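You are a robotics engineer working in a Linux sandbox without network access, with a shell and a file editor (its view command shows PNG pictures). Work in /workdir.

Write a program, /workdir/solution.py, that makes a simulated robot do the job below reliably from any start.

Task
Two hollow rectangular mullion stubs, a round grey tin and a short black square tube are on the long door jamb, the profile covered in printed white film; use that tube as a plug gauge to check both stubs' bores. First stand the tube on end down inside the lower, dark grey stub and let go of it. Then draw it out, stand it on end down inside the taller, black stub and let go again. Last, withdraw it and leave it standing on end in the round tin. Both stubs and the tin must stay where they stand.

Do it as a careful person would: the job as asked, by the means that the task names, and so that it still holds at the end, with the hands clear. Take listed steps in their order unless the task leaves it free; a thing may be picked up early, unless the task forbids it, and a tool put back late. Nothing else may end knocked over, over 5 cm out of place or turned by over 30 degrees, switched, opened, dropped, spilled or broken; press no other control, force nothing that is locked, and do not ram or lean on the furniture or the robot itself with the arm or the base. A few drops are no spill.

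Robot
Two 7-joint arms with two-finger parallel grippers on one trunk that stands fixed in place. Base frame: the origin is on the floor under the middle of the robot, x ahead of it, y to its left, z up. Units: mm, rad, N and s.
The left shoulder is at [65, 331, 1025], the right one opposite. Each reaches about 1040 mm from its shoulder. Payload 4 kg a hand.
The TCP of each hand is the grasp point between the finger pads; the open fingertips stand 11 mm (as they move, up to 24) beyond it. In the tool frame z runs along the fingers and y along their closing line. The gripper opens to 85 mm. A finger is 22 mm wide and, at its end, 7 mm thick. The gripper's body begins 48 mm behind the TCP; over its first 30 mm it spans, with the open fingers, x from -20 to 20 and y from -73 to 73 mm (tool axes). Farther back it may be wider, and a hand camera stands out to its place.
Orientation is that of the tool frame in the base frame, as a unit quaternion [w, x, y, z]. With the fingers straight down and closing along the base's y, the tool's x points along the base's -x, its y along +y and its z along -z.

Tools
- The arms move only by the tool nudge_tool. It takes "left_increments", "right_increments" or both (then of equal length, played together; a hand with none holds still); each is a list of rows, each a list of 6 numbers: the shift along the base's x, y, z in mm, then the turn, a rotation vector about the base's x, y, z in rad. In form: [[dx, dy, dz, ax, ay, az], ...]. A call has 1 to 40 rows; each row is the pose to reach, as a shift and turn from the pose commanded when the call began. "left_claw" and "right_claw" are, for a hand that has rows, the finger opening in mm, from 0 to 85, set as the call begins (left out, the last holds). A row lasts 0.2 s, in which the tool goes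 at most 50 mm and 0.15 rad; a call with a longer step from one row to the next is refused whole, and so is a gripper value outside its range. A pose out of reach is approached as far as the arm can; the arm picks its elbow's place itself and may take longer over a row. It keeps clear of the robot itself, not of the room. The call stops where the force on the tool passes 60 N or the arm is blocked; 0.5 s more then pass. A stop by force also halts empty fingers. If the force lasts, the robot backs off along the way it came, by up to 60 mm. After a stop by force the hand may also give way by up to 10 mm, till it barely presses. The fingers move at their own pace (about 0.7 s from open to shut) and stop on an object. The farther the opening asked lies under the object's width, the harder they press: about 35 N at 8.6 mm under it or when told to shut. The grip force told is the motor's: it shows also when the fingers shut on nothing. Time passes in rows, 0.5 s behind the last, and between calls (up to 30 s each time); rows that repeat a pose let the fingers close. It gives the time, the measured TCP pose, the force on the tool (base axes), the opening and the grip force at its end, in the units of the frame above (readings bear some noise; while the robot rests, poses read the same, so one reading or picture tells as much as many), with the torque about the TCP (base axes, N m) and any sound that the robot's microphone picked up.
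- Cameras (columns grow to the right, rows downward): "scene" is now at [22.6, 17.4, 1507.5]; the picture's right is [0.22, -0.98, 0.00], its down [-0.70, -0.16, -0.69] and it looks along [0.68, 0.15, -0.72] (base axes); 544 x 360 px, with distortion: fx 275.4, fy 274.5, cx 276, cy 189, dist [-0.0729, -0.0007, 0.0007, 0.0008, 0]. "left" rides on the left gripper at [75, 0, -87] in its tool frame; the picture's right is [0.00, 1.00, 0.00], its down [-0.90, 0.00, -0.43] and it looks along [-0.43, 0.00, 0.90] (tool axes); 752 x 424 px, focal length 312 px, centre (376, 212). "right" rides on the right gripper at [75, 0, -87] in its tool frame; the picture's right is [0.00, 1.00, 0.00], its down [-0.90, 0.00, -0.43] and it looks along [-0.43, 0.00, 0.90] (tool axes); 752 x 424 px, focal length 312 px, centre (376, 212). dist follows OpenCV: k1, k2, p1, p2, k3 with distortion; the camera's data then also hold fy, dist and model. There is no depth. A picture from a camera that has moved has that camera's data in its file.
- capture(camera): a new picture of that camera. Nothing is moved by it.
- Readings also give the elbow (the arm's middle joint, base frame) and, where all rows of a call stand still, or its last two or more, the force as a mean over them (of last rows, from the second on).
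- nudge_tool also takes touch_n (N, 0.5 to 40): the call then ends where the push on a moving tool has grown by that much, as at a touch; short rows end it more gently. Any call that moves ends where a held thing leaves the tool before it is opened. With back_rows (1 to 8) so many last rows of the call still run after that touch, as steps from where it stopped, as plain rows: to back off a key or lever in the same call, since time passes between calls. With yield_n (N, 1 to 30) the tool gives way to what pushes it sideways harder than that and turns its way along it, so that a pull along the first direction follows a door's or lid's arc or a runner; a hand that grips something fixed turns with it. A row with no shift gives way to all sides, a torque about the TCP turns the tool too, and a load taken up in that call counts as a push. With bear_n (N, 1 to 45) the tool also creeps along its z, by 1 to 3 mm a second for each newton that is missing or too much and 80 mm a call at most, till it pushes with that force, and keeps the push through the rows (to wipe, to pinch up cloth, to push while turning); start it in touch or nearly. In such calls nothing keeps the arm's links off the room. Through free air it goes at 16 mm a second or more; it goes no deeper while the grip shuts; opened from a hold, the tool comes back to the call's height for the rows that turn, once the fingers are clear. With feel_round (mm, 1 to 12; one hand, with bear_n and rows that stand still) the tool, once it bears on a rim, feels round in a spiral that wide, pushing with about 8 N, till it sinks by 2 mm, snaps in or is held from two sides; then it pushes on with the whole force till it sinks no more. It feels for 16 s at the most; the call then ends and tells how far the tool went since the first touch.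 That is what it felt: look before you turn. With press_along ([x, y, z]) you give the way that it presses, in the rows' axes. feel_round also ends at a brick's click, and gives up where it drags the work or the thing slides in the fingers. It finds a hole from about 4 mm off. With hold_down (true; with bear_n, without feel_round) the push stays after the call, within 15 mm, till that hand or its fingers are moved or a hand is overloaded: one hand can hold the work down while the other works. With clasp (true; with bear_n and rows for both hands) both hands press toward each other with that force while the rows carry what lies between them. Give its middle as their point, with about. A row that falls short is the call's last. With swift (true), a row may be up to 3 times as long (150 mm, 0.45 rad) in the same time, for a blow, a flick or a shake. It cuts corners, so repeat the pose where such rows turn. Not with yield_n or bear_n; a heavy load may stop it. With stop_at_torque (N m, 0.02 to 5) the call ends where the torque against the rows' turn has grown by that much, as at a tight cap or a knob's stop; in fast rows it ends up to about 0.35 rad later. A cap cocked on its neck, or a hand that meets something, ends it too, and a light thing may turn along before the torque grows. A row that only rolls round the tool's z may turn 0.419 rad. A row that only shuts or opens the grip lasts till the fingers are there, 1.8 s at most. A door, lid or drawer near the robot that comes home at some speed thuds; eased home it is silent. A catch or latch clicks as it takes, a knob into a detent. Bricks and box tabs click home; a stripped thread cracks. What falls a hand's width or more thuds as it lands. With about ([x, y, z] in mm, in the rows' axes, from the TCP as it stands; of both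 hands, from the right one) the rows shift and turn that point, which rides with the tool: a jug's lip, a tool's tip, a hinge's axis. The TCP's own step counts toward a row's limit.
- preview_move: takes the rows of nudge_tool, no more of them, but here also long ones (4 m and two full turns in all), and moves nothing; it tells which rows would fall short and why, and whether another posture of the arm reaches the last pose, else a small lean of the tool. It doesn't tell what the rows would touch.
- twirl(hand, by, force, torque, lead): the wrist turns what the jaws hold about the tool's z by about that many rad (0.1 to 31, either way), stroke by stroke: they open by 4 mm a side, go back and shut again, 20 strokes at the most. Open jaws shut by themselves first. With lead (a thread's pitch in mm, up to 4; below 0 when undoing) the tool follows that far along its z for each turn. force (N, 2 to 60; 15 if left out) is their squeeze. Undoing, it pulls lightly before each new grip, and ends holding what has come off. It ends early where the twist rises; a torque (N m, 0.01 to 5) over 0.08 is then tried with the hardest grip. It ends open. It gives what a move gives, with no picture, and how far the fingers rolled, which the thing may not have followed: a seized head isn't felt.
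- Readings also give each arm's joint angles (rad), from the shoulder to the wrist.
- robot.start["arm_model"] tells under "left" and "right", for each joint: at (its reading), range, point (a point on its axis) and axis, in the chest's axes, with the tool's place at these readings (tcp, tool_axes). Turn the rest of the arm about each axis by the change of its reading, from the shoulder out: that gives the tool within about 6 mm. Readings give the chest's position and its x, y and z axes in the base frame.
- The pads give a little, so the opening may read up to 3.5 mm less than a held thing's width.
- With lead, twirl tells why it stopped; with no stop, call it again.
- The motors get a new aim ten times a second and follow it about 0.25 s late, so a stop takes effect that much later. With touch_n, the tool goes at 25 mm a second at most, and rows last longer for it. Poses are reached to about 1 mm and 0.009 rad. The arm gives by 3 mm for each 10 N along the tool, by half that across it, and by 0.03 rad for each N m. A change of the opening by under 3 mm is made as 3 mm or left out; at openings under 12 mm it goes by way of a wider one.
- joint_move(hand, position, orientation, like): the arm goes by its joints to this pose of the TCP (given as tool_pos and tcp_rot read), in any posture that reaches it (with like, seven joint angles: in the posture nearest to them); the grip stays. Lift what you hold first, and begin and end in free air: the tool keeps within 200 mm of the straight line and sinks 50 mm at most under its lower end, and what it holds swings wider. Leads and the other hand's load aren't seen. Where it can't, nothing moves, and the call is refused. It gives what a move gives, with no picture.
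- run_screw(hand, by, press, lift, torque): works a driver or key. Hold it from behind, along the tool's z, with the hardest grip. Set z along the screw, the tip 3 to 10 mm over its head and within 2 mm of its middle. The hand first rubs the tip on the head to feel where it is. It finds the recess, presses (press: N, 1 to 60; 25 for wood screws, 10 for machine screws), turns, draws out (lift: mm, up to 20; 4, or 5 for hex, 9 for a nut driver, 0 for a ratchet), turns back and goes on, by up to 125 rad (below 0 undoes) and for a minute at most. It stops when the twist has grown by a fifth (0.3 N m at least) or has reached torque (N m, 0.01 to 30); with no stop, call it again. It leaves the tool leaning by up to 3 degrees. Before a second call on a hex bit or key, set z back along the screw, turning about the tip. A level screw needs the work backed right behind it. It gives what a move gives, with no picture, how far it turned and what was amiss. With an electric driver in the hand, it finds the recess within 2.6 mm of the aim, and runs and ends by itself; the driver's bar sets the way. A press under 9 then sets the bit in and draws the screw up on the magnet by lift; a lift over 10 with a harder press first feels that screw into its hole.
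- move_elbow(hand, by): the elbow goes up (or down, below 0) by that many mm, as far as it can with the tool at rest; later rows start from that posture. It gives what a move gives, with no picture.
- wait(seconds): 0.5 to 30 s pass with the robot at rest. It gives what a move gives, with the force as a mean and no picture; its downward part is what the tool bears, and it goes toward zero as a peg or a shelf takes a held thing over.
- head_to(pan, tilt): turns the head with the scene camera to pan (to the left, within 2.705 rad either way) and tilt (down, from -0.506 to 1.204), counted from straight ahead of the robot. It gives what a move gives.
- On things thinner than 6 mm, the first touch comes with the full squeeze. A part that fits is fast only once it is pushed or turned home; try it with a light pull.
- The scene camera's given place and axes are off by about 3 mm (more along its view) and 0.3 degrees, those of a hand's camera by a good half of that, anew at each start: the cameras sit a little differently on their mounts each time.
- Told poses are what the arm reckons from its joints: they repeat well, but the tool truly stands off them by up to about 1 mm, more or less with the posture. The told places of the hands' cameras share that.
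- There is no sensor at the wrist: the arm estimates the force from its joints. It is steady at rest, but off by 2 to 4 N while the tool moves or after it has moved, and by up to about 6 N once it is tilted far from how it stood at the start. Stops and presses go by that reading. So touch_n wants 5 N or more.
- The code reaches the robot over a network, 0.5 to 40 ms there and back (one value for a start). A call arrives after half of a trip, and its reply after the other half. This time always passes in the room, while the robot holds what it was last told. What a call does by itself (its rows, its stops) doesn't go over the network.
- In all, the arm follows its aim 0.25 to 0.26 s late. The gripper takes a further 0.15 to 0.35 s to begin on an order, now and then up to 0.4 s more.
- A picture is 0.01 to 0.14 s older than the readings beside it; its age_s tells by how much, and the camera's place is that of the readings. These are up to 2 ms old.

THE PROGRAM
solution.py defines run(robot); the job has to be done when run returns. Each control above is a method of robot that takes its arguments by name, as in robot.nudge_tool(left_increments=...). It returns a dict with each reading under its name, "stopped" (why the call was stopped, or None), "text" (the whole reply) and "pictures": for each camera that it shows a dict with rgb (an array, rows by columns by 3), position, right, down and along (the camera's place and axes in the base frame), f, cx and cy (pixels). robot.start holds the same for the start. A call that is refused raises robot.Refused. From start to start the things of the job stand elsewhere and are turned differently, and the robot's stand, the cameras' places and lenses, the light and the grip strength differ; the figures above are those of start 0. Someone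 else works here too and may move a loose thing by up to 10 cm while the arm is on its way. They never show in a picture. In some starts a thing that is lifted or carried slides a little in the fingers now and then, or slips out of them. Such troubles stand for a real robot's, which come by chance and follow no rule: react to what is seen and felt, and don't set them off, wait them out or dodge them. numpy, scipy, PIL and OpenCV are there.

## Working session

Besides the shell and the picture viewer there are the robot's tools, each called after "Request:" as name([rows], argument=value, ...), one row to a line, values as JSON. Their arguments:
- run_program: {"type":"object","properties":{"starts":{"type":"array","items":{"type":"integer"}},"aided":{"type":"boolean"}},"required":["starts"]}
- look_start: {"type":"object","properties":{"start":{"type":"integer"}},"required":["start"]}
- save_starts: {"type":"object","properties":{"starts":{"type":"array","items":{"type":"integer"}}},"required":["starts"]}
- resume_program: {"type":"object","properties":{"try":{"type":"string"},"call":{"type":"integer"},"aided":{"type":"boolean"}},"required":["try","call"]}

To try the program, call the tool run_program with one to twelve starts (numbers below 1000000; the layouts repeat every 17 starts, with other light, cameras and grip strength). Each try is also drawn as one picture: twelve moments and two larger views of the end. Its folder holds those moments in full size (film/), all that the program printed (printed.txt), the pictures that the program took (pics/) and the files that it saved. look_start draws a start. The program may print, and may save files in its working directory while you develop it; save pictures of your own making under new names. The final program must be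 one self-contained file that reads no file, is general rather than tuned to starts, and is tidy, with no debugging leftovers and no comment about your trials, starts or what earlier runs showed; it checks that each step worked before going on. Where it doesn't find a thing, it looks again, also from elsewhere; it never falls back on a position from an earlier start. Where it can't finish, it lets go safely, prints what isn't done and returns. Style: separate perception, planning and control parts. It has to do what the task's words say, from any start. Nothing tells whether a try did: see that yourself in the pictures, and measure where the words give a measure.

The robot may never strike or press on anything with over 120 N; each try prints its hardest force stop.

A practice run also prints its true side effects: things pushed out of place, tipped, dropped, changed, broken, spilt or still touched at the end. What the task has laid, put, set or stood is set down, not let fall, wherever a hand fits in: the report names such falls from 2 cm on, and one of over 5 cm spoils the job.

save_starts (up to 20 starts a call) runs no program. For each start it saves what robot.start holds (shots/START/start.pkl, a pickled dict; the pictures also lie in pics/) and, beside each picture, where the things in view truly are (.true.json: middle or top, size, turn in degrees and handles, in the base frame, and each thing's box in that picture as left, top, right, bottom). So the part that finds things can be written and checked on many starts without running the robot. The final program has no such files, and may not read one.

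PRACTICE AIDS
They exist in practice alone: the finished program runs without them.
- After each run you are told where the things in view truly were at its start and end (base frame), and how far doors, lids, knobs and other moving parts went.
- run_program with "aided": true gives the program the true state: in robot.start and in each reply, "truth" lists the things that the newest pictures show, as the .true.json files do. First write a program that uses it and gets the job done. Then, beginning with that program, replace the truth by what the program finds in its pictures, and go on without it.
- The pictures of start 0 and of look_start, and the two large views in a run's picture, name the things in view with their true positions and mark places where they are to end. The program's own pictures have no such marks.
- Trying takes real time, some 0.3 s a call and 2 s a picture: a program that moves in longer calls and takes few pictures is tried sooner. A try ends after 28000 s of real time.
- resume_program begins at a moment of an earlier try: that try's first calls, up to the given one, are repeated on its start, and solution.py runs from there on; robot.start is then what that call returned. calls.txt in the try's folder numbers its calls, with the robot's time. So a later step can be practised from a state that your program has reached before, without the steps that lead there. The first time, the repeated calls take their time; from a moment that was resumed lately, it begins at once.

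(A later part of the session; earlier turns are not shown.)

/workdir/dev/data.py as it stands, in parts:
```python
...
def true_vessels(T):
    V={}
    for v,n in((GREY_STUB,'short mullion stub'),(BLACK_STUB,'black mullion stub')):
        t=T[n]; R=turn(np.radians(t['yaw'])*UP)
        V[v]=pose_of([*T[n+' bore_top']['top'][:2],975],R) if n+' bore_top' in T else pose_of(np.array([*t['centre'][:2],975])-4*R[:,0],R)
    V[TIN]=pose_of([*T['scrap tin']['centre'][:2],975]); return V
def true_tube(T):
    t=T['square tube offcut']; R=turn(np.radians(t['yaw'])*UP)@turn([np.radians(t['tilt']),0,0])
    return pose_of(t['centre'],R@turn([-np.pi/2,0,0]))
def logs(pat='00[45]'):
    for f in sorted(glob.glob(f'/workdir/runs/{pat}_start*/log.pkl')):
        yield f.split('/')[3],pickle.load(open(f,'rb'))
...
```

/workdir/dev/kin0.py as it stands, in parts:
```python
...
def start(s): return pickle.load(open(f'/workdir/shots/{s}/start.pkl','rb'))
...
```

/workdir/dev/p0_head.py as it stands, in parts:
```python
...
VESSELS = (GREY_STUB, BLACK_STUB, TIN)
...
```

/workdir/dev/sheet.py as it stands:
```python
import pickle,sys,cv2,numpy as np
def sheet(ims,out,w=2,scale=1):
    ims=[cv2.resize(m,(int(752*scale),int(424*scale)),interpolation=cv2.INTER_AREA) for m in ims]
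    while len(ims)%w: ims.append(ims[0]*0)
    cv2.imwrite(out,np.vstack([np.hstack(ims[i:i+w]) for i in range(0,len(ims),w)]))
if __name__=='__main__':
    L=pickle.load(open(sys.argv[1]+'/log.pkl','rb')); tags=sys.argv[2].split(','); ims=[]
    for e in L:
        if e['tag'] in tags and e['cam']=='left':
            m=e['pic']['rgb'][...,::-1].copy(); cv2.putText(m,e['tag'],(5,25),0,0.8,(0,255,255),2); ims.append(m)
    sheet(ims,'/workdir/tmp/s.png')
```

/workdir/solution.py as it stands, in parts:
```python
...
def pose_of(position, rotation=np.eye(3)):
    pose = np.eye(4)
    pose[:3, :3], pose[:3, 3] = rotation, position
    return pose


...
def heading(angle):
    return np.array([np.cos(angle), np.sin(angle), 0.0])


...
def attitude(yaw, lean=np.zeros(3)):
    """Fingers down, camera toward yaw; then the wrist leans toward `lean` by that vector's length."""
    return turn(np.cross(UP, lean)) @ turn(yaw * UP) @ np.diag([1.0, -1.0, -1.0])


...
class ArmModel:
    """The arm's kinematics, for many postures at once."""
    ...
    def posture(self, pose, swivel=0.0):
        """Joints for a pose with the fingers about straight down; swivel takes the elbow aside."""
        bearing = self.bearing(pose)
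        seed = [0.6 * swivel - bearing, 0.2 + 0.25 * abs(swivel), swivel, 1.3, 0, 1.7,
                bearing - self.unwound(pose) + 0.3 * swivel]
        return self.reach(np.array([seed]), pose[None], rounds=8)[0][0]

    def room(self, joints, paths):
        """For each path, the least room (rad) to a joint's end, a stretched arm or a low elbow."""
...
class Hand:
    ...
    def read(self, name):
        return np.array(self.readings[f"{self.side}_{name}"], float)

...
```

```bash
cd /workdir; cat dev/p3_act.py; cat dev/p9_dev.py; cat dev/build.sh; cat dev/data.py; cat dev/tr.sh; ls dev runs
```

```text
# ======================================================================================
# Control
# ======================================================================================

class Setback(Exception):
    """A step didn't work out."""


class Hand:
    """Guarded moves of one arm, and its camera."""

    def __init__(self, robot, side):
        self.robot, self.side, self.readings = robot, side, robot.start

    def read(self, name):
        return np.array(self.readings[f"{self.side}_{name}"], float)

    @property
    def pose(self):
        return pose_of(self.read("tool_pos"), Rotation.from_quat(np.roll(self.read("tcp_rot"), -1)).as_matrix())

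    @property
    def joints(self):
        return self.read("joint angles")

    @property
    def holds_tube(self):
        return TUBE_SIDE - 6 < self.read("gripper_width") < TUBE_SIDE + 7 and self.read("grasp_force") > 5

    def look(self):
        picture = self.robot.capture(camera=self.side)["pictures"][self.side]
        return View(picture, self.pose, float(self.read("gripper_width")))

    def follow(self, path, **options):
        """Runs along the poses; gives the reason if it is stopped on the way."""
        for first in range(0, len(path), 40):
            here = self.pose
            rows = [np.r_[pose[:3, 3] - here[:3, 3], Rotation.from_matrix(pose[:3, :3] @ here[:3, :3].T).as_rotvec()]
                    for pose in path[first:first + 40]]
            self.readings = self.robot.nudge_tool(**{f"{self.side}_increments": np.array(rows).tolist()}, **options)
            if self.readings["stopped"]:
                return self.readings["stopped"]
        return None

    def travel(self, path):
        """Runs along poses in free air, and makes sure of arriving."""
        stopped = self.follow(path)
        shift, angle = gap(self.pose, path[-1])
        if stopped or shift > 8 or angle > 0.06:
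            raise Setback(f"the hand didn't get where it should ({stopped or 'out of reach'})")

    def move(self, goal, step=30.0):
        self.travel(between(self.pose, goal, steps_between(self.pose, goal, step)))

    def rise(self, level):
        if self.pose[2, 3] < level - 3:
            goal = raised(self.pose, level - self.pose[2, 3])
            self.follow(between(self.pose, goal, steps_between(self.pose, goal, 20)))

    def feel_toward(self, goal, force):
        """Creeps toward the goal; tells whether a touch ended it."""
        return bool(self.follow(between(self.pose, goal, steps_between(self.pose, goal, 4)), touch_n=force))

    def set_fingers(self, opening):
        self.follow([self.pose], **{f"{self.side}_claw": opening})

    def take_posture(self, pose, joints):
        self.readings = self.robot.joint_move(
            hand=self.side, position=pose[:3, 3].tolist(), like=joints.tolist(),
            orientation=np.roll(Rotation.from_matrix(pose[:3, :3]).as_quat(), 1).tolist())
        if self.readings["stopped"]:
            raise Setback(f"the arm didn't get into its posture ({self.readings['stopped']})")


# ======================================================================================
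# The job
# ======================================================================================

ATTEMPTS = 7        # for each vessel
PARKING = np.array([330.0, -250.0, 1220.0])     # of the idle right hand
LOOKOUT_ATTITUDE = attitude(np.radians(-45), np.radians(15) * heading(np.radians(150)))
LOOKOUTS = [pose_of([x, y, JAMB_TOP + 250], LOOKOUT_ATTITUDE) for x, y in
            ((350, 130), (470, 260), (580, 380), (520, 170), (380, 60), (380, 350))]
FIRST_LOOKOUTS = 3      # the others serve when something isn't found


class Job:
    def __init__(self, robot):
        self.robot = robot
        self.hand, self.arm = Hand(robot, "left"), ArmModel(robot.start, "left")
        self.tube, self.vessels = None, {}

    def park_idle_hand(self):
        idle = Hand(self.robot, "right")
        idle.move(pose_of(PARKING, idle.pose[:3, :3]))

    def survey(self):
        """Looks at the jamb from above, from ever more places, till all four things are found."""
        self.tube, known, views = None, self.vessels, []
        self.hand.rise(READY_LEVEL)
        first = sorted(LOOKOUTS[:FIRST_LOOKOUTS], key=lambda pose: gap(pose, self.hand.pose)[0])
        self.hand.take_posture(first[0], self.arm.posture(first[0]))
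        for count, lookout in enumerate(first + LOOKOUTS[FIRST_LOOKOUTS:], 1):
            if count > 1:
                self.hand.move(lookout, 40)
            views.append(self.hand.look())
            if count >= FIRST_LOOKOUTS:
                tube, known = read_scene(views, known)
                self.vessels = {**self.vessels, **known}
                if tube is not None and len(known) == len(VESSELS):
                    self.tube = tube
                    return
        missing = [vessel.name for vessel in VESSELS if vessel not in known] + ["tube"] * (tube is None)
        raise Setback(f"not found: {', '.join(missing)}")

    def take(self, transfer):
        """Shuts the fingers on the tube, looking at it twice on the way."""
        hand = self.hand
        hand.set_fingers(transfer.opening)
        hand.take_posture(transfer.ready, transfer.posture)
        hand.move(hover_pose(transfer.grasp, transfer.tube))
        tube = track_tube([hand.look()], transfer.tube)
        if tube is None:
            raise Setback("the tube isn't where it was")
        transfer.tube = tube
        hand.move(hover_pose(transfer.grasp, tube))
        hand.feel_toward(transfer.grasp, 10)
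        if gap(hand.pose, transfer.grasp)[0] > 7:
            raise Setback("the hand met something on its way to the tube")
        if tube_in_hand([hand.look()], np.linalg.inv(transfer.grip), tube_shape(tube)) is None:
            raise Setback("the tube isn't between the fingers")
        hand.set_fingers(0)
        self.check_hold()

    def check_hold(self):
        if not self.hand.holds_tube:
            raise Setback("the tube isn't in the fingers")

    def carry(self, goal, grip, swing):
        """Lifts the tube straight up and brings it over the goal."""
        self.hand.move(carried(self.hand.pose, grip), 15)
        self.check_hold()
        here = self.hand.pose
        self.hand.travel(carry_path(here, goal, grip, steps_between(here, goal, 25, swing), swing))
        self.check_hold()

    def aim(self, transfer):
        """Brings the tube over its target, and sees how it sits in the fingers and where the vessel is now."""
        hand, vessel, goal = self.hand, transfer.vessel, transfer.target @ transfer.grip
        self.carry(sighting_pose(goal, transfer.grasp), transfer.grip, transfer.swing)
        views = [hand.look()]
        self.carry(goal, transfer.grip, 0.0)
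        views.append(hand.look())
        held = tube_in_hand(views, np.linalg.inv(transfer.grip))
        if held is None:
            raise Setback("the tube doesn't sit in the fingers as it should")
        grip, target = np.linalg.inv(held), transfer.target
        if vessel:
            pose = sight_vessel([view.without(view.tool @ held) for view in views], vessel, self.vessels)
            if pose is None or gap(pose, self.vessels[vessel])[0] > 15:
                raise Setback(f"the {vessel.name} isn't where it was")
            twist = yaw_of(target) - yaw_of(pose)
            target = standing_pose(vessel, pose, twist if vessel.round else np.pi / 2 * round(twist / (np.pi / 2)))
        return target @ grip, grip

    def lower(self, goal, grip, rim):
        """Lowers the tube to the goal till it rests there; rim is how far above that it could meet something."""
        hand = self.hand
        hand.move(carried(goal, grip))
        hand.move(raised(goal, min(rim + 20, hand.pose[2, 3] - goal[2, 3])), 15)
        touched = hand.feel_toward(raised(goal, -15), 6)
        if 5 < hand.pose[2, 3] - goal[2, 3] < 25:     # it has slid in the fingers, or the touch was false
            touched = hand.feel_toward(raised(goal, -15), 7)
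        self.check_hold()
        if not touched or hand.pose[2, 3] - goal[2, 3] > 25:
            raise Setback("the tube didn't come to rest where it should")

    def release(self, opening, tube):
        self.hand.set_fingers(opening)
        if self.hand.read("gripper_width") < opening - 6:
            raise Setback("the fingers didn't open")
        self.hand.move(hover_pose(self.hand.pose, tube), 20)

    def put_back(self, transfer, last_joint):
        """Sets a tube that is still held down where it was taken from."""
        hand = self.hand
        try:
            self.carry(transfer.grasp, transfer.grip, hand.joints[-1] - last_joint)
            self.lower(transfer.grasp, transfer.grip, BLACK_STUB.height)
        except (Setback, self.robot.Refused):
            if hand.holds_tube:
                hand.feel_toward(raised(hand.pose, JAMB_TOP - 45 - hand.pose[2, 3]), 7)
        hand.set_fingers(transfer.opening)

    def shift_tube(self, transfer):
        """Does one transfer. Whatever happens, the hand is empty afterwards."""
        last_joint = None
        try:
            self.take(transfer)
            last_joint = self.hand.joints[-1]
            goal, grip = self.aim(transfer)
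            self.lower(goal, grip, transfer.vessel.height if transfer.vessel else 0.0)
            self.release(transfer.opening, transfer.target)
        except (Setback, self.robot.Refused):
            if self.hand.holds_tube and last_joint is not None:
                self.put_back(transfer, last_joint)
            else:
                self.hand.set_fingers(transfer.opening)
            raise

    def stand_tube_in(self, vessel):
        """Tells whether the tube has been stood in the vessel, let go, and seen to stand there."""
        for _ in range(ATTEMPTS):
            try:
                if self.tube is None:
                    self.survey()
                tube, self.tube = self.tube, None
                transfer = plan_transfer(self.arm, self.hand.joints, tube, vessel, self.vessels)
                if transfer is None:
                    raise Setback("there is no room to take hold of the tube")
                note('plan', vessel.name, transfer.vessel is not None, transfer.cost, transfer.room, transfer.grip)
                self.shift_tube(transfer)
                self.survey()
                if transfer.vessel and stands_in(self.tube, vessel, self.vessels[vessel]):
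                    return True
            except (Setback, self.robot.Refused) as setback:
                print(f"Setback with the {vessel.name}: {setback}.")
        return False


def run(robot):
    job = Job(robot)
    job.park_idle_hand()
    for done, vessel in enumerate(VESSELS):
        if not job.stand_tube_in(vessel):
            job.hand.rise(READY_LEVEL)
            print("Not done: standing the tube in the " + ", then the ".join(v.name for v in VESSELS[done:]) + ".")
            return
    print("Both bores are checked and the tube stands in the tin.")


# ---- development wrapper
import pickle, time, traceback
np.set_printoptions(suppress=True, precision=2, linewidth=250)
def note(*a):
    def f(x):
        if isinstance(x, np.ndarray) and x.shape == (4, 4):
            return f"{x[:3,3].round(1)} yaw {np.degrees(yaw_of(x)):.0f} z {x[:3,2]}"
        return f"{x:.2f}" if isinstance(x, (float, np.floating)) else str(x)
    with open('trace.txt', 'a') as o: print(*map(f, a), file=o)
class Recorder:
    def __init__(s, r): s.r = r; s.start = r.start; s.Refused = r.Refused; s.log = []; s.T = {}; s.last = dict(r.start); s.n = 0
    def __getattr__(s, name):
        def call(**k):
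            s.n += 1
            k = fault(s, name, k)
            r = getattr(s.r, name)(**k)
            for t in r.get('truth', []): s.T[t['name'] + ('_top' if 'top' in t else '')] = t
            if name == 'capture':
                s.log.append(dict(tag=f'p{len(s.log)}', cam=k['camera'], pic=r['pictures'][k['camera']], truth=dict(s.T), state={a: b for a, b in s.last.items() if a not in ('pictures', 'truth', 'arm_model')}))
                note(f'#{s.n} picture p{len(s.log)-1}')
            else:
                s.last.update(r); t = s.T.get('square tube offcut', {})
                note(f'#{s.n}', r['time'], name, {a: b for a, b in k.items() if a in ('touch_n', 'left_claw')} or '', (r['stopped'] or '')[:75], r['left_tool_pos'], 'w', r['left_gripper_width'], r['left_grasp_force'], 'F', r['left_wrist_force'], 'q', np.round(r['left_joint angles'], 2), t.get('centre', ''), t.get('yaw', ''), t.get('tilt', ''), r.get('sound', '') or '')
            return r
        return call
def fault(s, name, k): return k
_run = run
def run(robot):
    r = Recorder(robot)
    try: _run(r)
    finally: pickle.dump(r.log, open('log.pkl', 'wb'))
cd /workdir/dev; cat p0_head.py p1_see.py p2_plan.py p3_act.py p9_dev.py $1 > ../solution.py
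import pickle,glob,sys
exec(open('/workdir/dev/p0_head.py').read())
np.set_printoptions(suppress=True,precision=2,linewidth=200)
def true_vessels(T):
    V={}
    for v,n in((GREY_STUB,'short mullion stub'),(BLACK_STUB,'black mullion stub')):
        t=T[n]; R=turn(np.radians(t['yaw'])*UP)
        V[v]=pose_of([*T[n+' bore_top']['top'][:2],975],R) if n+' bore_top' in T else pose_of(np.array([*t['centre'][:2],975])-4*R[:,0],R)
    V[TIN]=pose_of([*T['scrap tin']['centre'][:2],975]); return V
def true_tube(T):
    t=T['square tube offcut']; R=turn(np.radians(t['yaw'])*UP)@turn([np.radians(t['tilt']),0,0])
    return pose_of(t['centre'],R@turn([-np.pi/2,0,0]))
def logs(pat='00[45]'):
    for f in sorted(glob.glob(f'/workdir/runs/{pat}_start*/log.pkl')):
        yield f.split('/')[3],pickle.load(open(f,'rb'))
def tool_of(e):
    s=e['state']; return pose_of(s['left_tool_pos'],Rotation.from_quat(np.roll(s['left_tcp_rot'],-1)).as_matrix())
def proj(p,X):
    d=X-np.array(p['position']); z=d@p['along']
    return np.stack([p['cx']+p['f']*(d@p['right'])/z,p['cy']+p['f']*(d@p['down'])/z],-1)
# short trace
sed -e 's/ q \[[^]]*\]//; s/ F \[[^]]*\]//; s/nudge_tool//; s/stopped in row.*as much as was as[a-z]*/TOUCH/; s/stopped in row [0-9]* (left hand): the force on the tool changed[^[]*/TOUCH /; s/np.float[0-9]*//g; s/  */ /g' /workdir/runs/$1/trace.txt
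dev:
aided1.py
aided2.py
aided3.py
build.sh
data.py
draw.py
drift.py
kin0.py
p0_head.py
p1_see.py
p2_old.py
p2_plan.py
p2_v3.py
p3_act.py
p9_dev.py
sheet.py
sw.py
t10.py
t11.py
t3.py
t4.py
t5.py
t6.py
t7.py
t8.py
t9.py
tplan.py
tplan2.py
tr.sh

runs:
002_start0
003_start0
003_start1
003_start2
003_start3
004_start0
004_start1
004_start10
004_start12
004_start15
004_start16
004_start2
004_start5
004_start6
004_start7
004_start8
004_start9
005_start104
005_start20
005_start205
005_start21
005_start28
005_start30
005_start306
005_start31
005_start33
005_start407
006_start20
006_start9
```

```bash
cd /workdir; sh dev/tr.sh 006_start9 | cut -c1-190; cat dev/draw.py; cat dev/t6.py
```

```text
#1 2.90 [364.3, 403.3, 1170.1] w 85.20 0.00 [544.0, 403.0, 990.0] 45.00 0 
#2 3.80 [364.1, 403.4, 1204.8] w 85.20 0.00 [544.0, 403.0, 990.0] 45.00 0 
#3 14.80 joint_move [470.0, 259.9, 1224.5] w 85.20 0.00 [544.0, 403.0, 990.0] 45.00 0 
#4 picture p0
#5 17.10 [579.3, 379.2, 1226.1] w 85.20 0.00 [544.0, 403.0, 990.0] 45.00 0 
#6 picture p1
#7 20.20 [351.7, 130.8, 1224.5] w 85.20 0.10 [544.0, 403.0, 990.0] 45.00 0 
#8 picture p2
tube 0.69 [543.5 403.8 990. ] yaw 135 z [-0.71 0.71 0. ] [(0.47)]
vessel tin 0.60 [643.5 461.1 975. ] yaw 0 z [0. 0. 1.] [(0.36)]
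vessel black stub 0.60 [457.6 338.9 975. ] yaw 11 z [0. 0. 1.] [(0.27)]
vessel grey stub 0.55 [323.2 180.4 975. ] yaw -44 z [0. 0. 1.] [(0.32)]
plan grey stub True 1.01 0.14 [13.7 0. 50. ] yaw 0 z [-0.71 0. -0.71]
#9 30.00 {'left_claw': 58.0} [351.6, 130.7, 1224.6] w 58.50 0.00 [544.0, 403.0, 990.0] 45.00 0 
#10 33.90 joint_move [508.3, 439.1, 1204.8] w 58.50 0.00 [544.0, 403.0, 990.0] 45.00 0 
#11 36.00 [507.4, 438.8, 1090.1] w 58.50 0.10 [544.0, 403.0, 990.0] 45.00 0 
#12 picture p3
track 0.49 [541.9 403.9 990. ] yaw -74 z [-0.71 0.71 0. ] [(0.48)]
#13 36.90 [507.4, 438.9, 1090.2] w 58.50 0.00 [544.0, 403.0, 990.0] 45.00 0 
#14 41.80 {'touch_n': 10} [506.2, 439.8, 1003.4] w 58.50 0.10 [544.0, 403.0, 990.0] 45.00 0 
#15 picture p4
inhand 0.61 [-3.9 -0.5 -4. ] yaw 0 z [0.01 0. 1. ]
#16 43.20 {'left_claw': 0} [506.1, 439.8, 1003.2] w 29.90 28.40 [544.0, 402.0, 990.0] 46.00 0 
#17 45.10 [505.9, 439.4, 1094.5] w 29.90 28.00 [544.0, 402.0, 1081.0] 46.00 0 
#18 51.60 [295.4, 284.1, 1189.8] w 29.90 27.70 [304.0, 275.0, 1136.0] -134.00 89 
#19 picture p5
#20 52.30 [295.6, 284.2, 1189.8] w 29.90 28.00 [304.0, 275.0, 1136.0] -134.00 89 
#21 54.20 [312.9, 189.8, 1190.3] w 29.90 27.80 [322.0, 181.0, 1137.0] -134.00 90 
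#22 picture p6
inhand 0.73 [-2.3 -1.7 -6.2] yaw 0 z [0. 0. 1.]
sight grey stub 0.56 [325.3 181.6 975. ] yaw -44 z [0. 0. 1.] [(0.37)]
#23 55.30 [312.7, 191.8, 1195.8] w 29.90 27.70 [321.0, 183.0, 1143.0] -134.00 90 
#24 56.20 [312.2, 190.4, 1171.3] w 29.90 28.20 [321.0, 181.0, 1118.0] -134.00 90 
#25 60.50 {'touch_n': 6} TOUCH [313.6, 191.7, 1103.5] w 29.90 28.20 [323.0, 183.0, 1050.0] -134.00 90 
#26 61.80 {'left_claw': 58.0} [313.6, 191.7, 1103.5] w 58.50 0.10 [322.0, 184.0, 1050.0] -134.00 90 
#27 63.10 [312.9, 191.9, 1167.8] w 58.50 0.10 [322.0, 184.0, 1050.0] -134.00 90 
#28 64.10 [312.3, 192.4, 1205.6] w 58.50 0.00 [322.0, 184.0, 1050.0] -134.00 90 
#29 70.20 joint_move [349.9, 129.6, 1225.7] w 58.50 0.10 [322.0, 184.0, 1050.0] -134.00 90 
#30 picture p7
#31 71.90 [470.6, 261.4, 1224.4] w 58.50 0.00 [322.0, 184.0, 1050.0] -134.00 90 
#32 picture p8
#33 73.40 [580.3, 379.3, 1224.4] w 58.50 0.10 [322.0, 184.0, 1050.0] -134.00 90 
#34 picture p9
tube 0.49 [ 321.1 182.9 1052. ] yaw 46 z [0. 0. 1.] [(0.31)]
vessel black stub 0.64 [456.9 339.1 975. ] yaw 11 z [0. 0. 1.] [(0.27)]
vessel tin 0.61 [642.7 460.6 975. ] yaw 0 z [0. 0. 1.] [(0.34)]
vessel grey stub 0.57 [322.8 180.5 975. ] yaw -44 z [0. 0. 1.] [(0.37)]
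fallen 0.59 [ 323.3 183.2 1045.8] yaw 45 z [-0.03 -0.01 1. ] [(0.46)]
plan black stub True 0.23 0.25 [ 0. 0. 42.] yaw 0 z [ 0. 0. -1.]
#35 100.80 {'left_claw': 58.0} [579.8, 378.9, 1224.8] w 58.50 0.00 [322.0, 184.0, 1050.0] -134.00 90 
#36 103.80 joint_move [344.4, 169.5, 1204.8] w 58.50 0.10 [322.0, 184.0, 1050.0] -134.00 90 
#37 104.70 [322.2, 183.4, 1165.5] w 58.50 0.10 [322.0, 184.0, 1050.0] -134.00 90 
#38 picture p10
track 0.68 [ 322.2 183.8 1045.8] yaw -45 z [-0.03 -0.01 1. ] [(0.37)]
#39 105.50 [320.9, 183.4, 1164.6] w 58.50 0.00 [322.0, 184.0, 1050.0] -134.00 90 
#40 110.00 {'touch_n': 10} [321.3, 183.5, 1087.4] w 58.50 0.00 [322.0, 184.0, 1050.0] -134.00 90 
#41 picture p11
inhand 0.53 [-0.2 -0.2 0.3] yaw 0 z [-0. 0. 1.]
#42 111.90 {'left_claw': 0} [321.3, 183.4, 1087.9] w 32.80 26.80 [322.0, 183.0, 1050.0] -134.00 90 
#43 113.80 [320.9, 183.6, 1182.3] w 32.80 26.20 [321.0, 184.0, 1144.0] -134.00 90 
#44 116.50 [467.6, 285.3, 1182.8] w 32.80 26.60 [467.0, 285.0, 1145.0] -79.00 89 
#45 picture p12
#46 117.30 [467.3, 285.1, 1181.1] w 32.80 26.90 [467.0, 285.0, 1143.0] -79.00 89 
#47 119.00 [456.1, 339.2, 1182.5] w 32.80 26.50 [456.0, 339.0, 1145.0] -79.00 89 
#48 picture p13
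inhand 0.56 [-2. -1.6 -0.3] yaw 0 z [0.02 0. 1. ]
sight black stub 0.55 [457.1 338.4 975. ] yaw 11 z [0. 0. 1.] [(0.26)]
#49 120.20 [458.9, 340.3, 1182.3] w 32.80 26.70 [459.0, 340.0, 1144.0] -79.00 90 
#50 120.90 [457.9, 340.4, 1176.8] w 32.80 26.60 [458.0, 340.0, 1139.0] -79.00 90 
#51 126.40 {'touch_n': 6} TOUCH [457.4, 339.8, 1088.2] w 32.80 26.60 [458.0, 339.0, 1050.0] -79.00 90 
#52 127.50 {'left_claw': 58.0} [457.8, 340.0, 1088.2] w 58.50 0.00 [458.0, 339.0, 1050.0] -79.00 90 
#53 128.80 [457.4, 340.1, 1166.8] w 58.50 0.10 [458.0, 339.0, 1050.0] -79.00 90 
#54 129.80 [457.2, 339.7, 1205.3] w 58.50 0.00 [458.0, 339.0, 1050.0] -79.00 90 
#55 132.70 joint_move [469.8, 259.5, 1225.7] w 58.50 0.00 [458.0, 339.0, 1050.0] -79.00 90 
#56 picture p14
#57 134.30 [580.0, 380.4, 1224.1] w 58.50 0.10 [458.0, 339.0, 1050.0] -79.00 90 
#58 picture p15
#59 136.70 [349.5, 129.4, 1225.8] w 58.50 0.00 [458.0, 339.0, 1050.0] -79.00 90 
#60 picture p16
tube 0.31 [ 454.6 330.1 1052. ] yaw 5 z [0. 0. 1.] [(0.3)]
vessel grey stub 0.61 [323.2 180.6 975. ] yaw -44 z [0. 0. 1.] [(0.36)]
vessel tin 0.60 [643. 461.3 975. ] yaw 0 z [0. 0. 1.] [(0.33)]
vessel black stub 0.56 [457.1 339. 975. ] yaw 11 z [0. 0. 1.] [(0.26)]
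fallen 0.43 [ 524.2 264.4 1024. ] yaw -162 z [ 0.66 0.7 -0.26] [(0.42)]
#61 166.60 [520.8, 171.0, 1224.0] w 58.50 0.00 [458.0, 339.0, 1050.0] -79.00 90 
#62 picture p17
tube 0.47 [501.1 -94.1 990. ] yaw 63 z [0.45 0.89 0. ] [(0.39)]
vessel tin 0.63 [643.4 461.6 975. ] yaw 0 z [0. 0. 1.] [(0.35)]
vessel grey stub 0.61 [323.2 180.6 975. ] yaw -44 z [0. 0. 1.] [(0.34)]
vessel black stub 0.58 [457.1 339. 975. ] yaw 11 z [0. 0. 1.] [(0.29)]
fallen 0.51 [ 491. -74.6 1020.2] yaw -22 z [0.43 0.9 0. ] [(0.51)]
plan black stub True 0.45 0.11 [13.7 0. 35. ] yaw 0 z [-0.71 0. -0.71]
#63 197.30 {'left_claw': 58.0} [520.6, 170.3, 1224.6] w 58.50 0.00 [458.0, 339.0, 1050.0] -79.00 90 
#64 200.60 joint_move [425.5, 24.5, 1205.3] w 58.50 0.10 [458.0, 339.0, 1050.0] -79.00 90 
#65 202.80 [505.0, -42.1, 1092.4] w 58.50 0.00 [458.0, 339.0, 1050.0] -79.00 90 
#66 picture p18
track 0.43 [ 485.2 -127.8 1020.2] yaw 157 z [0.45 0.89 0. ] [(0.35)]
#67 204.00 {'left_claw': 58.0} [504.9, -42.1, 1092.8] w 58.50 0.20 [458.0, 339.0, 1050.0] -79.00 90 
#68 205.70 [504.7, -42.4, 1204.2] w 58.50 0.00 [458.0, 339.0, 1050.0] -79.00 90 
#69 210.40 joint_move [350.0, 129.9, 1225.8] w 58.50 0.10 [458.0, 339.0, 1050.0] -79.00 90 
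#70 picture p19
#71 211.90 [470.6, 261.2, 1223.9] w 58.50 0.10 [458.0, 339.0, 1050.0] -79.00 90 
#72 picture p20
#73 213.40 [579.7, 378.5, 1225.2] w 58.50 0.00 [458.0, 339.0, 1050.0] -79.00 90 
#74 picture p21
tube 0.32 [ 454.4 329.9 1052. ] yaw 4 z [0. 0. 1.] [(0.31)]
vessel tin 0.62 [642.9 461. 975. ] yaw 0 z [0. 0. 1.] [(0.34)]
vessel grey stub 0.60 [323. 180.6 975. ] yaw -44 z [0. 0. 1.] [(0.35)]
vessel black stub 0.56 [457.1 339.2 975. ] yaw 11 z [0. 0. 1.] [(0.28)]
fallen 0.51 [ 457. 340.2 1045.4] yaw 97 z [ 0.01 -0.02 1. ] [(0.43)]
plan black stub True 0.15 0.22 [ 0. 0. 42.] yaw 0 z [ 0. 0. -1.]
#75 243.00 {'left_claw': 58.0} [579.4, 378.6, 1225.2] w 58.50 0.20 [458.0, 339.0, 1050.0] -79.00 90 
#76 247.00 joint_move [457.4, 339.6, 1205.1] w 58.50 0.10 [458.0, 339.0, 1050.0] -79.00 90 
#77 247.90 [456.8, 339.2, 1163.8] w 58.50 0.00 [458.0, 339.0, 1050.0] -79.00 90 
#78 picture p22
track 0.45 [ 457.8 339.1 1045.4] yaw 11 z [ 0.01 -0.02 1. ] [(0.39)]
#79 248.70 [458.5, 338.4, 1163.4] w 58.50 0.00 [458.0, 339.0, 1050.0] -79.00 90 
#80 253.00 {'touch_n': 10} [458.4, 338.4, 1087.3] w 58.50 0.10 [458.0, 339.0, 1050.0] -79.00 90 
#81 picture p23
inhand 0.54 [ 2.1 -0.2 0.5] yaw 0 z [-0.04 0. 1. ]
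#82 254.90 {'left_claw': 0} [458.4, 338.4, 1087.8] w 32.80 26.30 [458.0, 339.0, 1050.0] -80.00 90 
#83 256.90 [459.4, 338.7, 1181.7] w 32.80 26.80 [459.0, 339.0, 1144.0] -80.00 90 
#84 258.60 [466.4, 285.2, 1181.9] w 32.80 26.30 [466.0, 285.0, 1144.0] -79.00 90 
#85 picture p24
#86 259.30 [466.6, 285.5, 1182.1] w 32.80 26.50 [467.0, 285.0, 1144.0] -79.00 90 
#87 261.00 [456.9, 338.9, 1181.9] w 32.80 26.30 [457.0, 339.0, 1144.0] -78.00 90 
#88 picture p25
inhand 0.58 [-1.4 -1.6 -0.2] yaw 0 z [-0.01 0. 1. ]
sight black stub 0.55 [457.4 338.5 975. ] yaw 11 z [0. 0. 1.] [(0.28)]
#89 262.10 [459.1, 340.4, 1182.3] w 32.80 26.50 [459.0, 340.0, 1145.0] -79.00 89 
#90 262.80 [459.1, 340.2, 1176.9] w 32.80 27.10 [459.0, 340.0, 1139.0] -79.00 90 
#91 268.30 {'touch_n': 6} TOUCH [458.8, 340.3, 1087.9] w 32.80 26.80 [459.0, 340.0, 1050.0] -79.00 90 
#92 269.60 {'left_claw': 58.0} [458.8, 340.4, 1087.9] w 58.80 0.00 [458.0, 339.0, 1050.0] -79.00 90 
#93 270.90 [458.9, 340.2, 1166.6] w 58.80 0.00 [458.0, 339.0, 1050.0] -79.00 90 
#94 271.90 [458.7, 340.4, 1205.3] w 58.80 0.00 [458.0, 339.0, 1050.0] -79.00 90 
#95 275.00 joint_move [469.5, 259.4, 1225.5] w 58.80 0.10 [458.0, 339.0, 1050.0] -79.00 90 
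#96 picture p26
#97 276.50 [580.6, 380.8, 1224.5] w 58.80 0.10 [458.0, 339.0, 1050.0] -79.00 90 
#98 picture p27
#99 279.60 [350.6, 130.4, 1225.1] w 58.80 0.10 [458.0, 339.0, 1050.0] -79.00 90 
#100 picture p28
tube 0.30 [554.2 298. 990. ] yaw 45 z [0.71 0.71 0. ] [(0.3)]
vessel tin 0.61 [642.9 460.6 975. ] yaw 0 z [0. 0. 1.] [(0.34)]
vessel black stub 0.56 [456.9 339.1 975. ] yaw 11 z [0. 0. 1.] [(0.28)]
vessel grey stub 0.42 [323.4 179.7 975. ] yaw -44 z [0. 0. 1.] [(0.37)]
fallen 0.50 [ 457.1 336.8 1046.2] yaw 101 z [0.01 0.03 1. ] [(0.44)]
plan tin True 0.50 0.22 [ 1. 0. 42.] yaw 0 z [-0.21 0. -0.98]
#101 309.40 {'left_claw': 58.0} [349.4, 129.3, 1225.0] w 58.80 0.00 [458.0, 339.0, 1050.0] -79.00 90 
#102 313.50 joint_move [458.0, 337.2, 1205.0] w 58.80 0.10 [458.0, 339.0, 1050.0] -79.00 90 
#103 314.40 [457.7, 336.7, 1166.3] w 58.80 0.10 [458.0, 339.0, 1050.0] -79.00 90 
#104 picture p29
track 0.54 [ 455.3 338.5 1046.2] yaw -78 z [0.01 0.03 1. ] [(0.35)]
#105 315.20 [456.1, 338.7, 1165.7] w 58.80 0.00 [458.0, 339.0, 1050.0] -79.00 90 
#106 319.70 {'touch_n': 10} [455.5, 338.6, 1088.2] w 58.80 0.00 [458.0, 339.0, 1050.0] -79.00 90 
#107 picture p30
inhand 0.55 [ 1.9 0.7 -1.6] yaw 0 z [-0.05 0. 1. ]
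#108 321.10 {'left_claw': 0} [455.6, 338.5, 1088.3] w 34.00 26.90 [456.0, 339.0, 1050.0] -79.00 90 
#109 323.10 [455.7, 338.2, 1182.9] w 34.00 26.60 [456.0, 339.0, 1144.0] -79.00 90 
#110 326.00 [603.0, 499.6, 1181.1] w 34.00 26.40 [605.0, 500.0, 1143.0] -136.00 91 
#111 picture p31
#112 326.70 [602.9, 499.6, 1182.7] w 34.00 26.40 [605.0, 500.0, 1144.0] -136.00 91 
#113 328.40 [642.3, 459.9, 1181.5] w 34.00 26.60 [644.0, 460.0, 1143.0] -136.00 91 
#114 picture p32
inhand 0.58 [-2.5 -0.8 -0.8] yaw 0 z [0.02 0. 1. ]
sight tin 0.56 [647. 466. 975.] yaw 0 z [0. 0. 1.] [(0.25)]
#115 329.50 [646.1, 462.9, 1182.6] w 34.00 26.70 [647.0, 462.0, 1144.0] -136.00 91 
#116 330.20 [644.8, 464.1, 1176.7] w 34.00 27.20 [646.0, 464.0, 1138.0] -136.00 91 
#117 335.50 {'touch_n': 6} TOUCH [645.9, 463.1, 1093.1] w 34.00 26.00 [647.0, 463.0, 1054.0] -136.00 91 
#118 336.60 {'left_claw': 58.0} [645.9, 463.1, 1093.0] w 58.00 0.00 [648.0, 462.0, 1054.0] -137.00 90 
#119 337.90 [646.1, 463.4, 1172.2] w 58.00 0.00 [648.0, 462.0, 1054.0] -137.00 90 
#120 338.90 [645.7, 463.0, 1204.8] w 58.00 0.20 [648.0, 462.0, 1054.0] -137.00 90 
#121 344.40 joint_move [580.0, 379.8, 1225.1] w 58.00 0.00 [648.0, 462.0, 1054.0] -137.00 90 
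#122 picture p33
#123 346.00 [469.1, 259.9, 1224.8] w 58.00 0.10 [648.0, 462.0, 1054.0] -137.00 90 
#124 picture p34
#125 347.70 [350.6, 130.3, 1225.6] w 58.00 0.10 [648.0, 462.0, 1054.0] -137.00 90 
#126 picture p35
tube 0.74 [ 647.2 461.6 1052. ] yaw 44 z [0. 0. 1.] [(0.31)]
vessel black stub 0.63 [456.9 338.8 975. ] yaw 11 z [0. 0. 1.] [(0.28)]
vessel tin 0.61 [645.2 464.1 975. ] yaw 0 z [0. 0. 1.] [(0.36)]
vessel grey stub 0.60 [322.8 180.5 975. ] yaw -44 z [0. 0. 1.] [(0.37)]
from t6 import *
from sheet import sheet
def overlay(e,items,txt=''):
    m=e['pic']['rgb'][...,::-1].copy()
    for shape,pose,vw,col in items:
        _,px,nr,sh=visible_edges(shape,pose,vw)
        if not sh: continue
        st=edge_strength(sample(vw.slope,px[:,None]+np.array([-1,0,1])[:,None]*nr[:,None]),nr[:,None],shape.faint,shape.signed).max(1)
        for p,s in zip(px,st): cv2.circle(m,tuple(np.rint(p*8).astype(int)),12,col if s>.4 else (0,0,255),-1,cv2.LINE_AA,3)
    cv2.putText(m,e['tag']+' '+txt,(5,410),0,0.7,(0,255,255),2); return m
if __name__=='__main__':
    ims=[]
    for a in sys.argv[1:]:
        r,tag=a.split(':'); L=pickle.load(open(glob.glob(f'/workdir/runs/00{r[0]}_start{r[2:]}/log.pkl')[0],'rb'))
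        e=[x for x in L if x['tag']==tag][0]; vw=view(e); V=true_vessels(e['truth']); tube=true_tube(e['truth']); w=vw.without(tube)
        ims.append(overlay(e,[(tube_shape(tube if tube[2,2]>-.5 else tube@TUBE_SYMMETRIES[4]),tube if tube[2,2]>-.5 else tube@TUBE_SYMMETRIES[4],vw,(0,255,0))]+[(SHAPES[v],V[v],w,(255,255,0)) for v in VESSELS],r))
    sheet(ims,'/workdir/tmp/s.png')
from data import *
import time
exec(open('p1_see.py').read())
def note(*a): pass
def view(e): return View(e['pic'],tool_of(e),e['state']['left_gripper_width'])
LY=pose_of([450,250,990],turn([0,np.pi/2,0]))
if __name__=='__main__':
  for n,L in logs():
    vs=[view(e) for e in L if e['tag'].startswith('survey')]; T=L[1]['truth']; V=true_vessels(T); o=[]; t0=time.time()
    for nm,shape,base,tr in [(v.name[:3],SHAPES[v],pose_of([450,250,975]),V[v]) for v in VESSELS]+[('tube',TubeShape(),LY,true_tube(T))]:
        C=[refine(shape,p,vs) for p in proposals(shape,base,vs,350,8)]
        R=[(*match(shape,p,vs),np.linalg.norm(p[:3,3]-tr[:3,3]),k) for k,p in enumerate(C)]
        g=max([r for r in R if r[2]<8],default=(0,0,99,-1)); b=max([r for r in R if r[2]>=8],default=(0,0,0,0))
        o.append(f'{nm} #{g[3]} {g[0]:.2f}/{g[1]:.1f} e{g[2]:.1f} x {b[0]:.2f}/{b[1]:.1f} @{b[2]:3.0f}')
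    print(f'{n[9:]:3s}',' | '.join(o),f'{time.time()-t0:.0f}s')
```

View /workdir/start0/pics/000_scene.png

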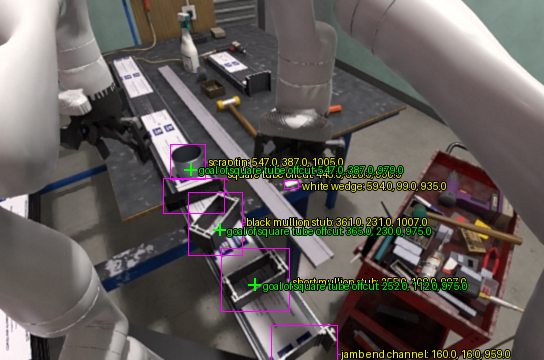

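```bash
cd /workdir/dev; cat tplan.py; cat > t12.py <<'E'
from data import *
seen=set()
for n,L in logs():
    k=int(n[9:])%17
    if k in seen: continue
    seen.add(k)
    T=L[1]['truth']; V=true_vessels(T); tube=true_tube(T)
    f=lambda p:'(%4.0f %4.0f)'%((p[0,3]+p[1,3])/2**.5,(p[0,3]-p[1,3])/2**.5)
    print(k,*[f(V[v]) for v in VESSELS],f(tube),T['square tube offcut']['yaw'])
print([e['tag'] for e in L])
s=pickle.load(open(glob.glob('/workdir/shots/*/start.pkl')[0],'rb'))
print(s['arm_model']['left']['range'])
E
python3 t12.py; cat t11.py
```

```text
import kin0,time,sys
exec(open('p0_head.py').read()+open('p2_plan.py').read())
np.set_printoptions(suppress=True,precision=2,linewidth=200)
def true_vessels(T):
    V={}
    for v,n in((GREY_STUB,'short mullion stub'),(BLACK_STUB,'black mullion stub')):
        V[v]=pose_of([*T[n+' bore_top']['top'][:2],975],turn(np.radians(T[n]['yaw'])*UP))
    V[TIN]=pose_of([*T['scrap tin']['centre'][:2],975]); return V
def true_tube(T):
    t=T['square tube offcut']; R=turn(np.radians(t['yaw'])*UP)@turn([np.radians(t['tilt']),0,0])
    return pose_of(t['centre'],R@turn([-np.pi/2,0,0]))
def desc(t,V):
    g=t.target@t.grip
    return f"{'ST' if t.target[2,2]>.5 else 'RELAY'} c {t.cost:.1f} pk {np.degrees(yaw_and_lean(t.grasp[:3,:3])[0]):4.0f} phi {np.degrees(np.linalg.norm(yaw_and_lean(t.grip[:3,:3])[1])):2.0f} al {t.grip[2,3]:2.0f} w {t.opening:.0f} pl {np.degrees(yaw_and_lean(g[:3,:3])[0]):4.0f} r {t.room:.2f} fr {clearance(placed(t.grasp,hand_points(t.opening)),V):.0f}/{clearance(placed(g,hand_points(t.opening)),V):.0f}"
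if __name__=='__main__':
  for s in range(17):
    arm=ArmModel(kin0.start(s),'left'); T=kin0.truth(s); V=true_vessels(T); tube=true_tube(T); t0=time.time(); o=[]; q=np.array(kin0.start(s)['left_joint angles'])
    for v in VESSELS:
      for k in range(2):
        P=plan_transfer(arm,q,tube,v,V)
        if not P: o.append('NONE'); break
        o.append(desc(P,V)); tube=P.target; q=P.posture
        if tube[2,2]>.5: break
    print(f'{s:2d}',' | '.join(o),round(time.time()-t0,1))
0 ( 257   99) ( 421   95) ( 660  113) ( 544   83) 40.0
1 ( 257   99) ( 368  107) ( 668  104) ( 532   89) -169.0
10 ( 307  148) ( 443  153) ( 778  127) ( 643  127) -53.0
12 ( 207  149) ( 331  144) ( 664  127) ( 502  167) 44.0
15 ( 307   99) ( 419   85) ( 759   81) ( 597  122) 90.0
16 ( 207  149) ( 363  169) ( 685  134) ( 513  111) -28.0
2 ( 307   99) ( 413   93) ( 711  112) ( 620  100) 45.0
5 ( 257  149) ( 368  156) ( 677  144) ( 528  140) 20.0
6 ( 257  149) ( 400  146) ( 720  150) ( 570  150) 45.0
7 ( 307  148) ( 402  133) ( 730  124) ( 588  158) -93.0
8 ( 307  148) ( 476  155) ( 736  141) ( 620  149) 45.0
9 ( 356   99) ( 562   83) ( 785  129) ( 670  100) 45.0
3 ( 307  148) ( 450  157) ( 770  149) ( 612  157) -92.0
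4 ( 207  149) ( 349  167) ( 661  121) ( 532  134) 5.0
11 ( 307  148) ( 495  150) ( 729  139) ( 636  167) 42.0
13 ( 307  148) ( 433  157) ( 706  123) ( 604  150) -152.0
14 ( 307  148) ( 450  146) ( 759  122) ( 592  122) -43.0
['survey0', 'survey1', 'ready1', 'hover1', 'atgrip1', 'lifted1', 'sight1', 'over1', 'away1', 'ready2', 'hover2', 'atgrip2', 'lifted2', 'sight2', 'over2', 'away2', 'ready3', 'hover3', 'atgrip3', 'lifted3', 'sight3', 'over3', 'away3', 'ready4', 'hover4', 'atgrip4', 'lifted4', 'sight4', 'over4', 'away4']
[[-3.05433, 3.05433], [-2.19911, 2.19911], [-3.05433, 3.05433], [0.03491, 2.53073], [-3.05433, 3.05433], [-2.04204, 2.04204], [-3.05433, 3.05433]]
import kin0
exec(open('../solution.py').read())
arm=ArmModel(kin0.start(0),'left')
for L in LOOKOUTS:
    q=arm.posture(L); print(L[:3,3],q,arm.room(q[None],np.array([[L]])))
for i in range(3):
    seq=sorted(LOOKOUTS[:3],key=lambda p:gap(p,LOOKOUTS[i])[0])+LOOKOUTS[3:]; path=[]
    for a,b in zip(seq,seq[1:]): path+=between(a,b,5)
    print(arm.room(arm.posture(seq[0])[None],np.array([path])))
```

```bash
cd /workdir/dev; cat > t11.py <<'E'
import kin0
exec(open('../solution.py').read())
arm=ArmModel(kin0.start(0),'left')
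def P(al,lat,z,yaw,lean=0,to=150): return pose_of([(al+lat)/2**.5,(al-lat)/2**.5,z],attitude(np.radians(yaw),np.radians(lean)*heading(np.radians(to))))
for z in (1225,1250):
  for yaw,lat,lean,to in ((-45,95,0,0),(-45,110,8,150),(135,155,0,0),(135,140,8,-45),(135,155,8,-135)):
    o=[]
    for al in (300,340,420,510,600,680):
        L=P(al,lat,z,yaw,lean,to); q=arm.posture(L); o.append(f"{al}: {arm.room(q[None],np.array([[L]]))[0]:.2f} q4 {q[3]:.1f} q6 {q[5]:.1f} q7 {q[6]:.1f}")
    print(z,yaw,lat,lean,' | '.join(o))
E
python3 t11.py
```

```text
1225 -45 95 0 300: 0.18 q4 1.3 q6 1.9 q7 0.1 | 340: 0.18 q4 1.3 q6 1.9 q7 0.2 | 420: 0.18 q4 1.2 q6 1.9 q7 0.5 | 510: 0.16 q4 1.1 q6 1.9 q7 0.7 | 600: 0.11 q4 0.9 q6 1.9 q7 0.9 | 680: -0.03 q4 0.5 q6 2.1 q7 1.0
1225 -45 110 8 300: 0.32 q4 1.4 q6 1.7 q7 0.1 | 340: 0.33 q4 1.4 q6 1.7 q7 0.2 | 420: 0.33 q4 1.3 q6 1.7 q7 0.5 | 510: 0.31 q4 1.2 q6 1.7 q7 0.7 | 600: 0.26 q4 1.0 q6 1.8 q7 0.9 | 680: 0.16 q4 0.7 q6 1.9 q7 1.0
1225 135 155 0 300: -0.01 q4 1.2 q6 1.9 q7 -3.1 | 340: 0.10 q4 1.2 q6 1.9 q7 -3.0 | 420: 0.16 q4 1.1 q6 1.9 q7 -2.7 | 510: 0.12 q4 0.9 q6 1.9 q7 -2.5 | 600: 0.03 q4 0.7 q6 2.0 q7 -2.4 | 680: -0.29 q4 0.0 q6 2.3 q7 -2.3
1225 135 140 8 300: -0.01 q4 1.1 q6 2.0 q7 -3.1 | 340: 0.03 q4 1.1 q6 2.0 q7 -3.0 | 420: 0.02 q4 1.0 q6 2.0 q7 -2.7 | 510: -0.01 q4 0.8 q6 2.1 q7 -2.5 | 600: -0.11 q4 0.5 q6 2.2 q7 -2.4 | 680: -1.00 q4 -0.4 q6 2.6 q7 -2.2
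1225 135 155 8 300: -0.08 q4 1.2 q6 1.9 q7 3.1 | 340: 0.02 q4 1.2 q6 1.8 q7 -3.0 | 420: 0.22 q4 1.1 q6 1.8 q7 -2.8 | 510: 0.23 q4 1.0 q6 1.8 q7 -2.6 | 600: 0.19 q4 0.8 q6 1.9 q7 -2.4 | 680: 0.08 q4 0.5 q6 2.0 q7 -2.3
1250 -45 95 0 300: 0.10 q4 1.2 q6 1.9 q7 0.1 | 340: 0.10 q4 1.2 q6 1.9 q7 0.2 | 420: 0.10 q4 1.1 q6 1.9 q7 0.5 | 510: 0.07 q4 1.0 q6 2.0 q7 0.7 | 600: 0.00 q4 0.7 q6 2.0 q7 0.9 | 680: -0.20 q4 0.3 q6 2.2 q7 1.0
1250 -45 110 8 300: 0.24 q4 1.3 q6 1.8 q7 0.1 | 340: 0.25 q4 1.3 q6 1.8 q7 0.2 | 420: 0.25 q4 1.2 q6 1.8 q7 0.5 | 510: 0.23 q4 1.1 q6 1.8 q7 0.7 | 600: 0.17 q4 0.9 q6 1.9 q7 0.9 | 680: 0.03 q4 0.5 q6 2.0 q7 0.9
1250 135 155 0 300: -0.01 q4 1.1 q6 2.0 q7 -3.1 | 340: 0.09 q4 1.0 q6 2.0 q7 -3.0 | 420: 0.07 q4 1.0 q6 2.0 q7 -2.7 | 510: 0.02 q4 0.8 q6 2.0 q7 -2.5 | 600: -0.10 q4 0.5 q6 2.1 q7 -2.4 | 680: -1.00 q4 0.4 q6 2.0 q7 -2.3
1250 135 140 8 300: -0.06 q4 1.0 q6 2.1 q7 -3.1 | 340: -0.06 q4 1.0 q6 2.1 q7 -3.0 | 420: -0.07 q4 0.9 q6 2.1 q7 -2.7 | 510: -0.12 q4 0.7 q6 2.2 q7 -2.5 | 600: -0.27 q4 0.3 q6 2.3 q7 -2.3 | 680: -1.00 q4 0.3 q6 2.1 q7 -2.3
1250 135 155 8 300: -0.09 q4 1.1 q6 1.9 q7 3.1 | 340: 0.03 q4 1.1 q6 1.9 q7 -3.0 | 420: 0.13 q4 1.0 q6 1.9 q7 -2.8 | 510: 0.13 q4 0.9 q6 1.9 q7 -2.6 | 600: 0.08 q4 0.7 q6 2.0 q7 -2.4 | 680: -0.10 q4 0.2 q6 2.1 q7 -2.3
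```

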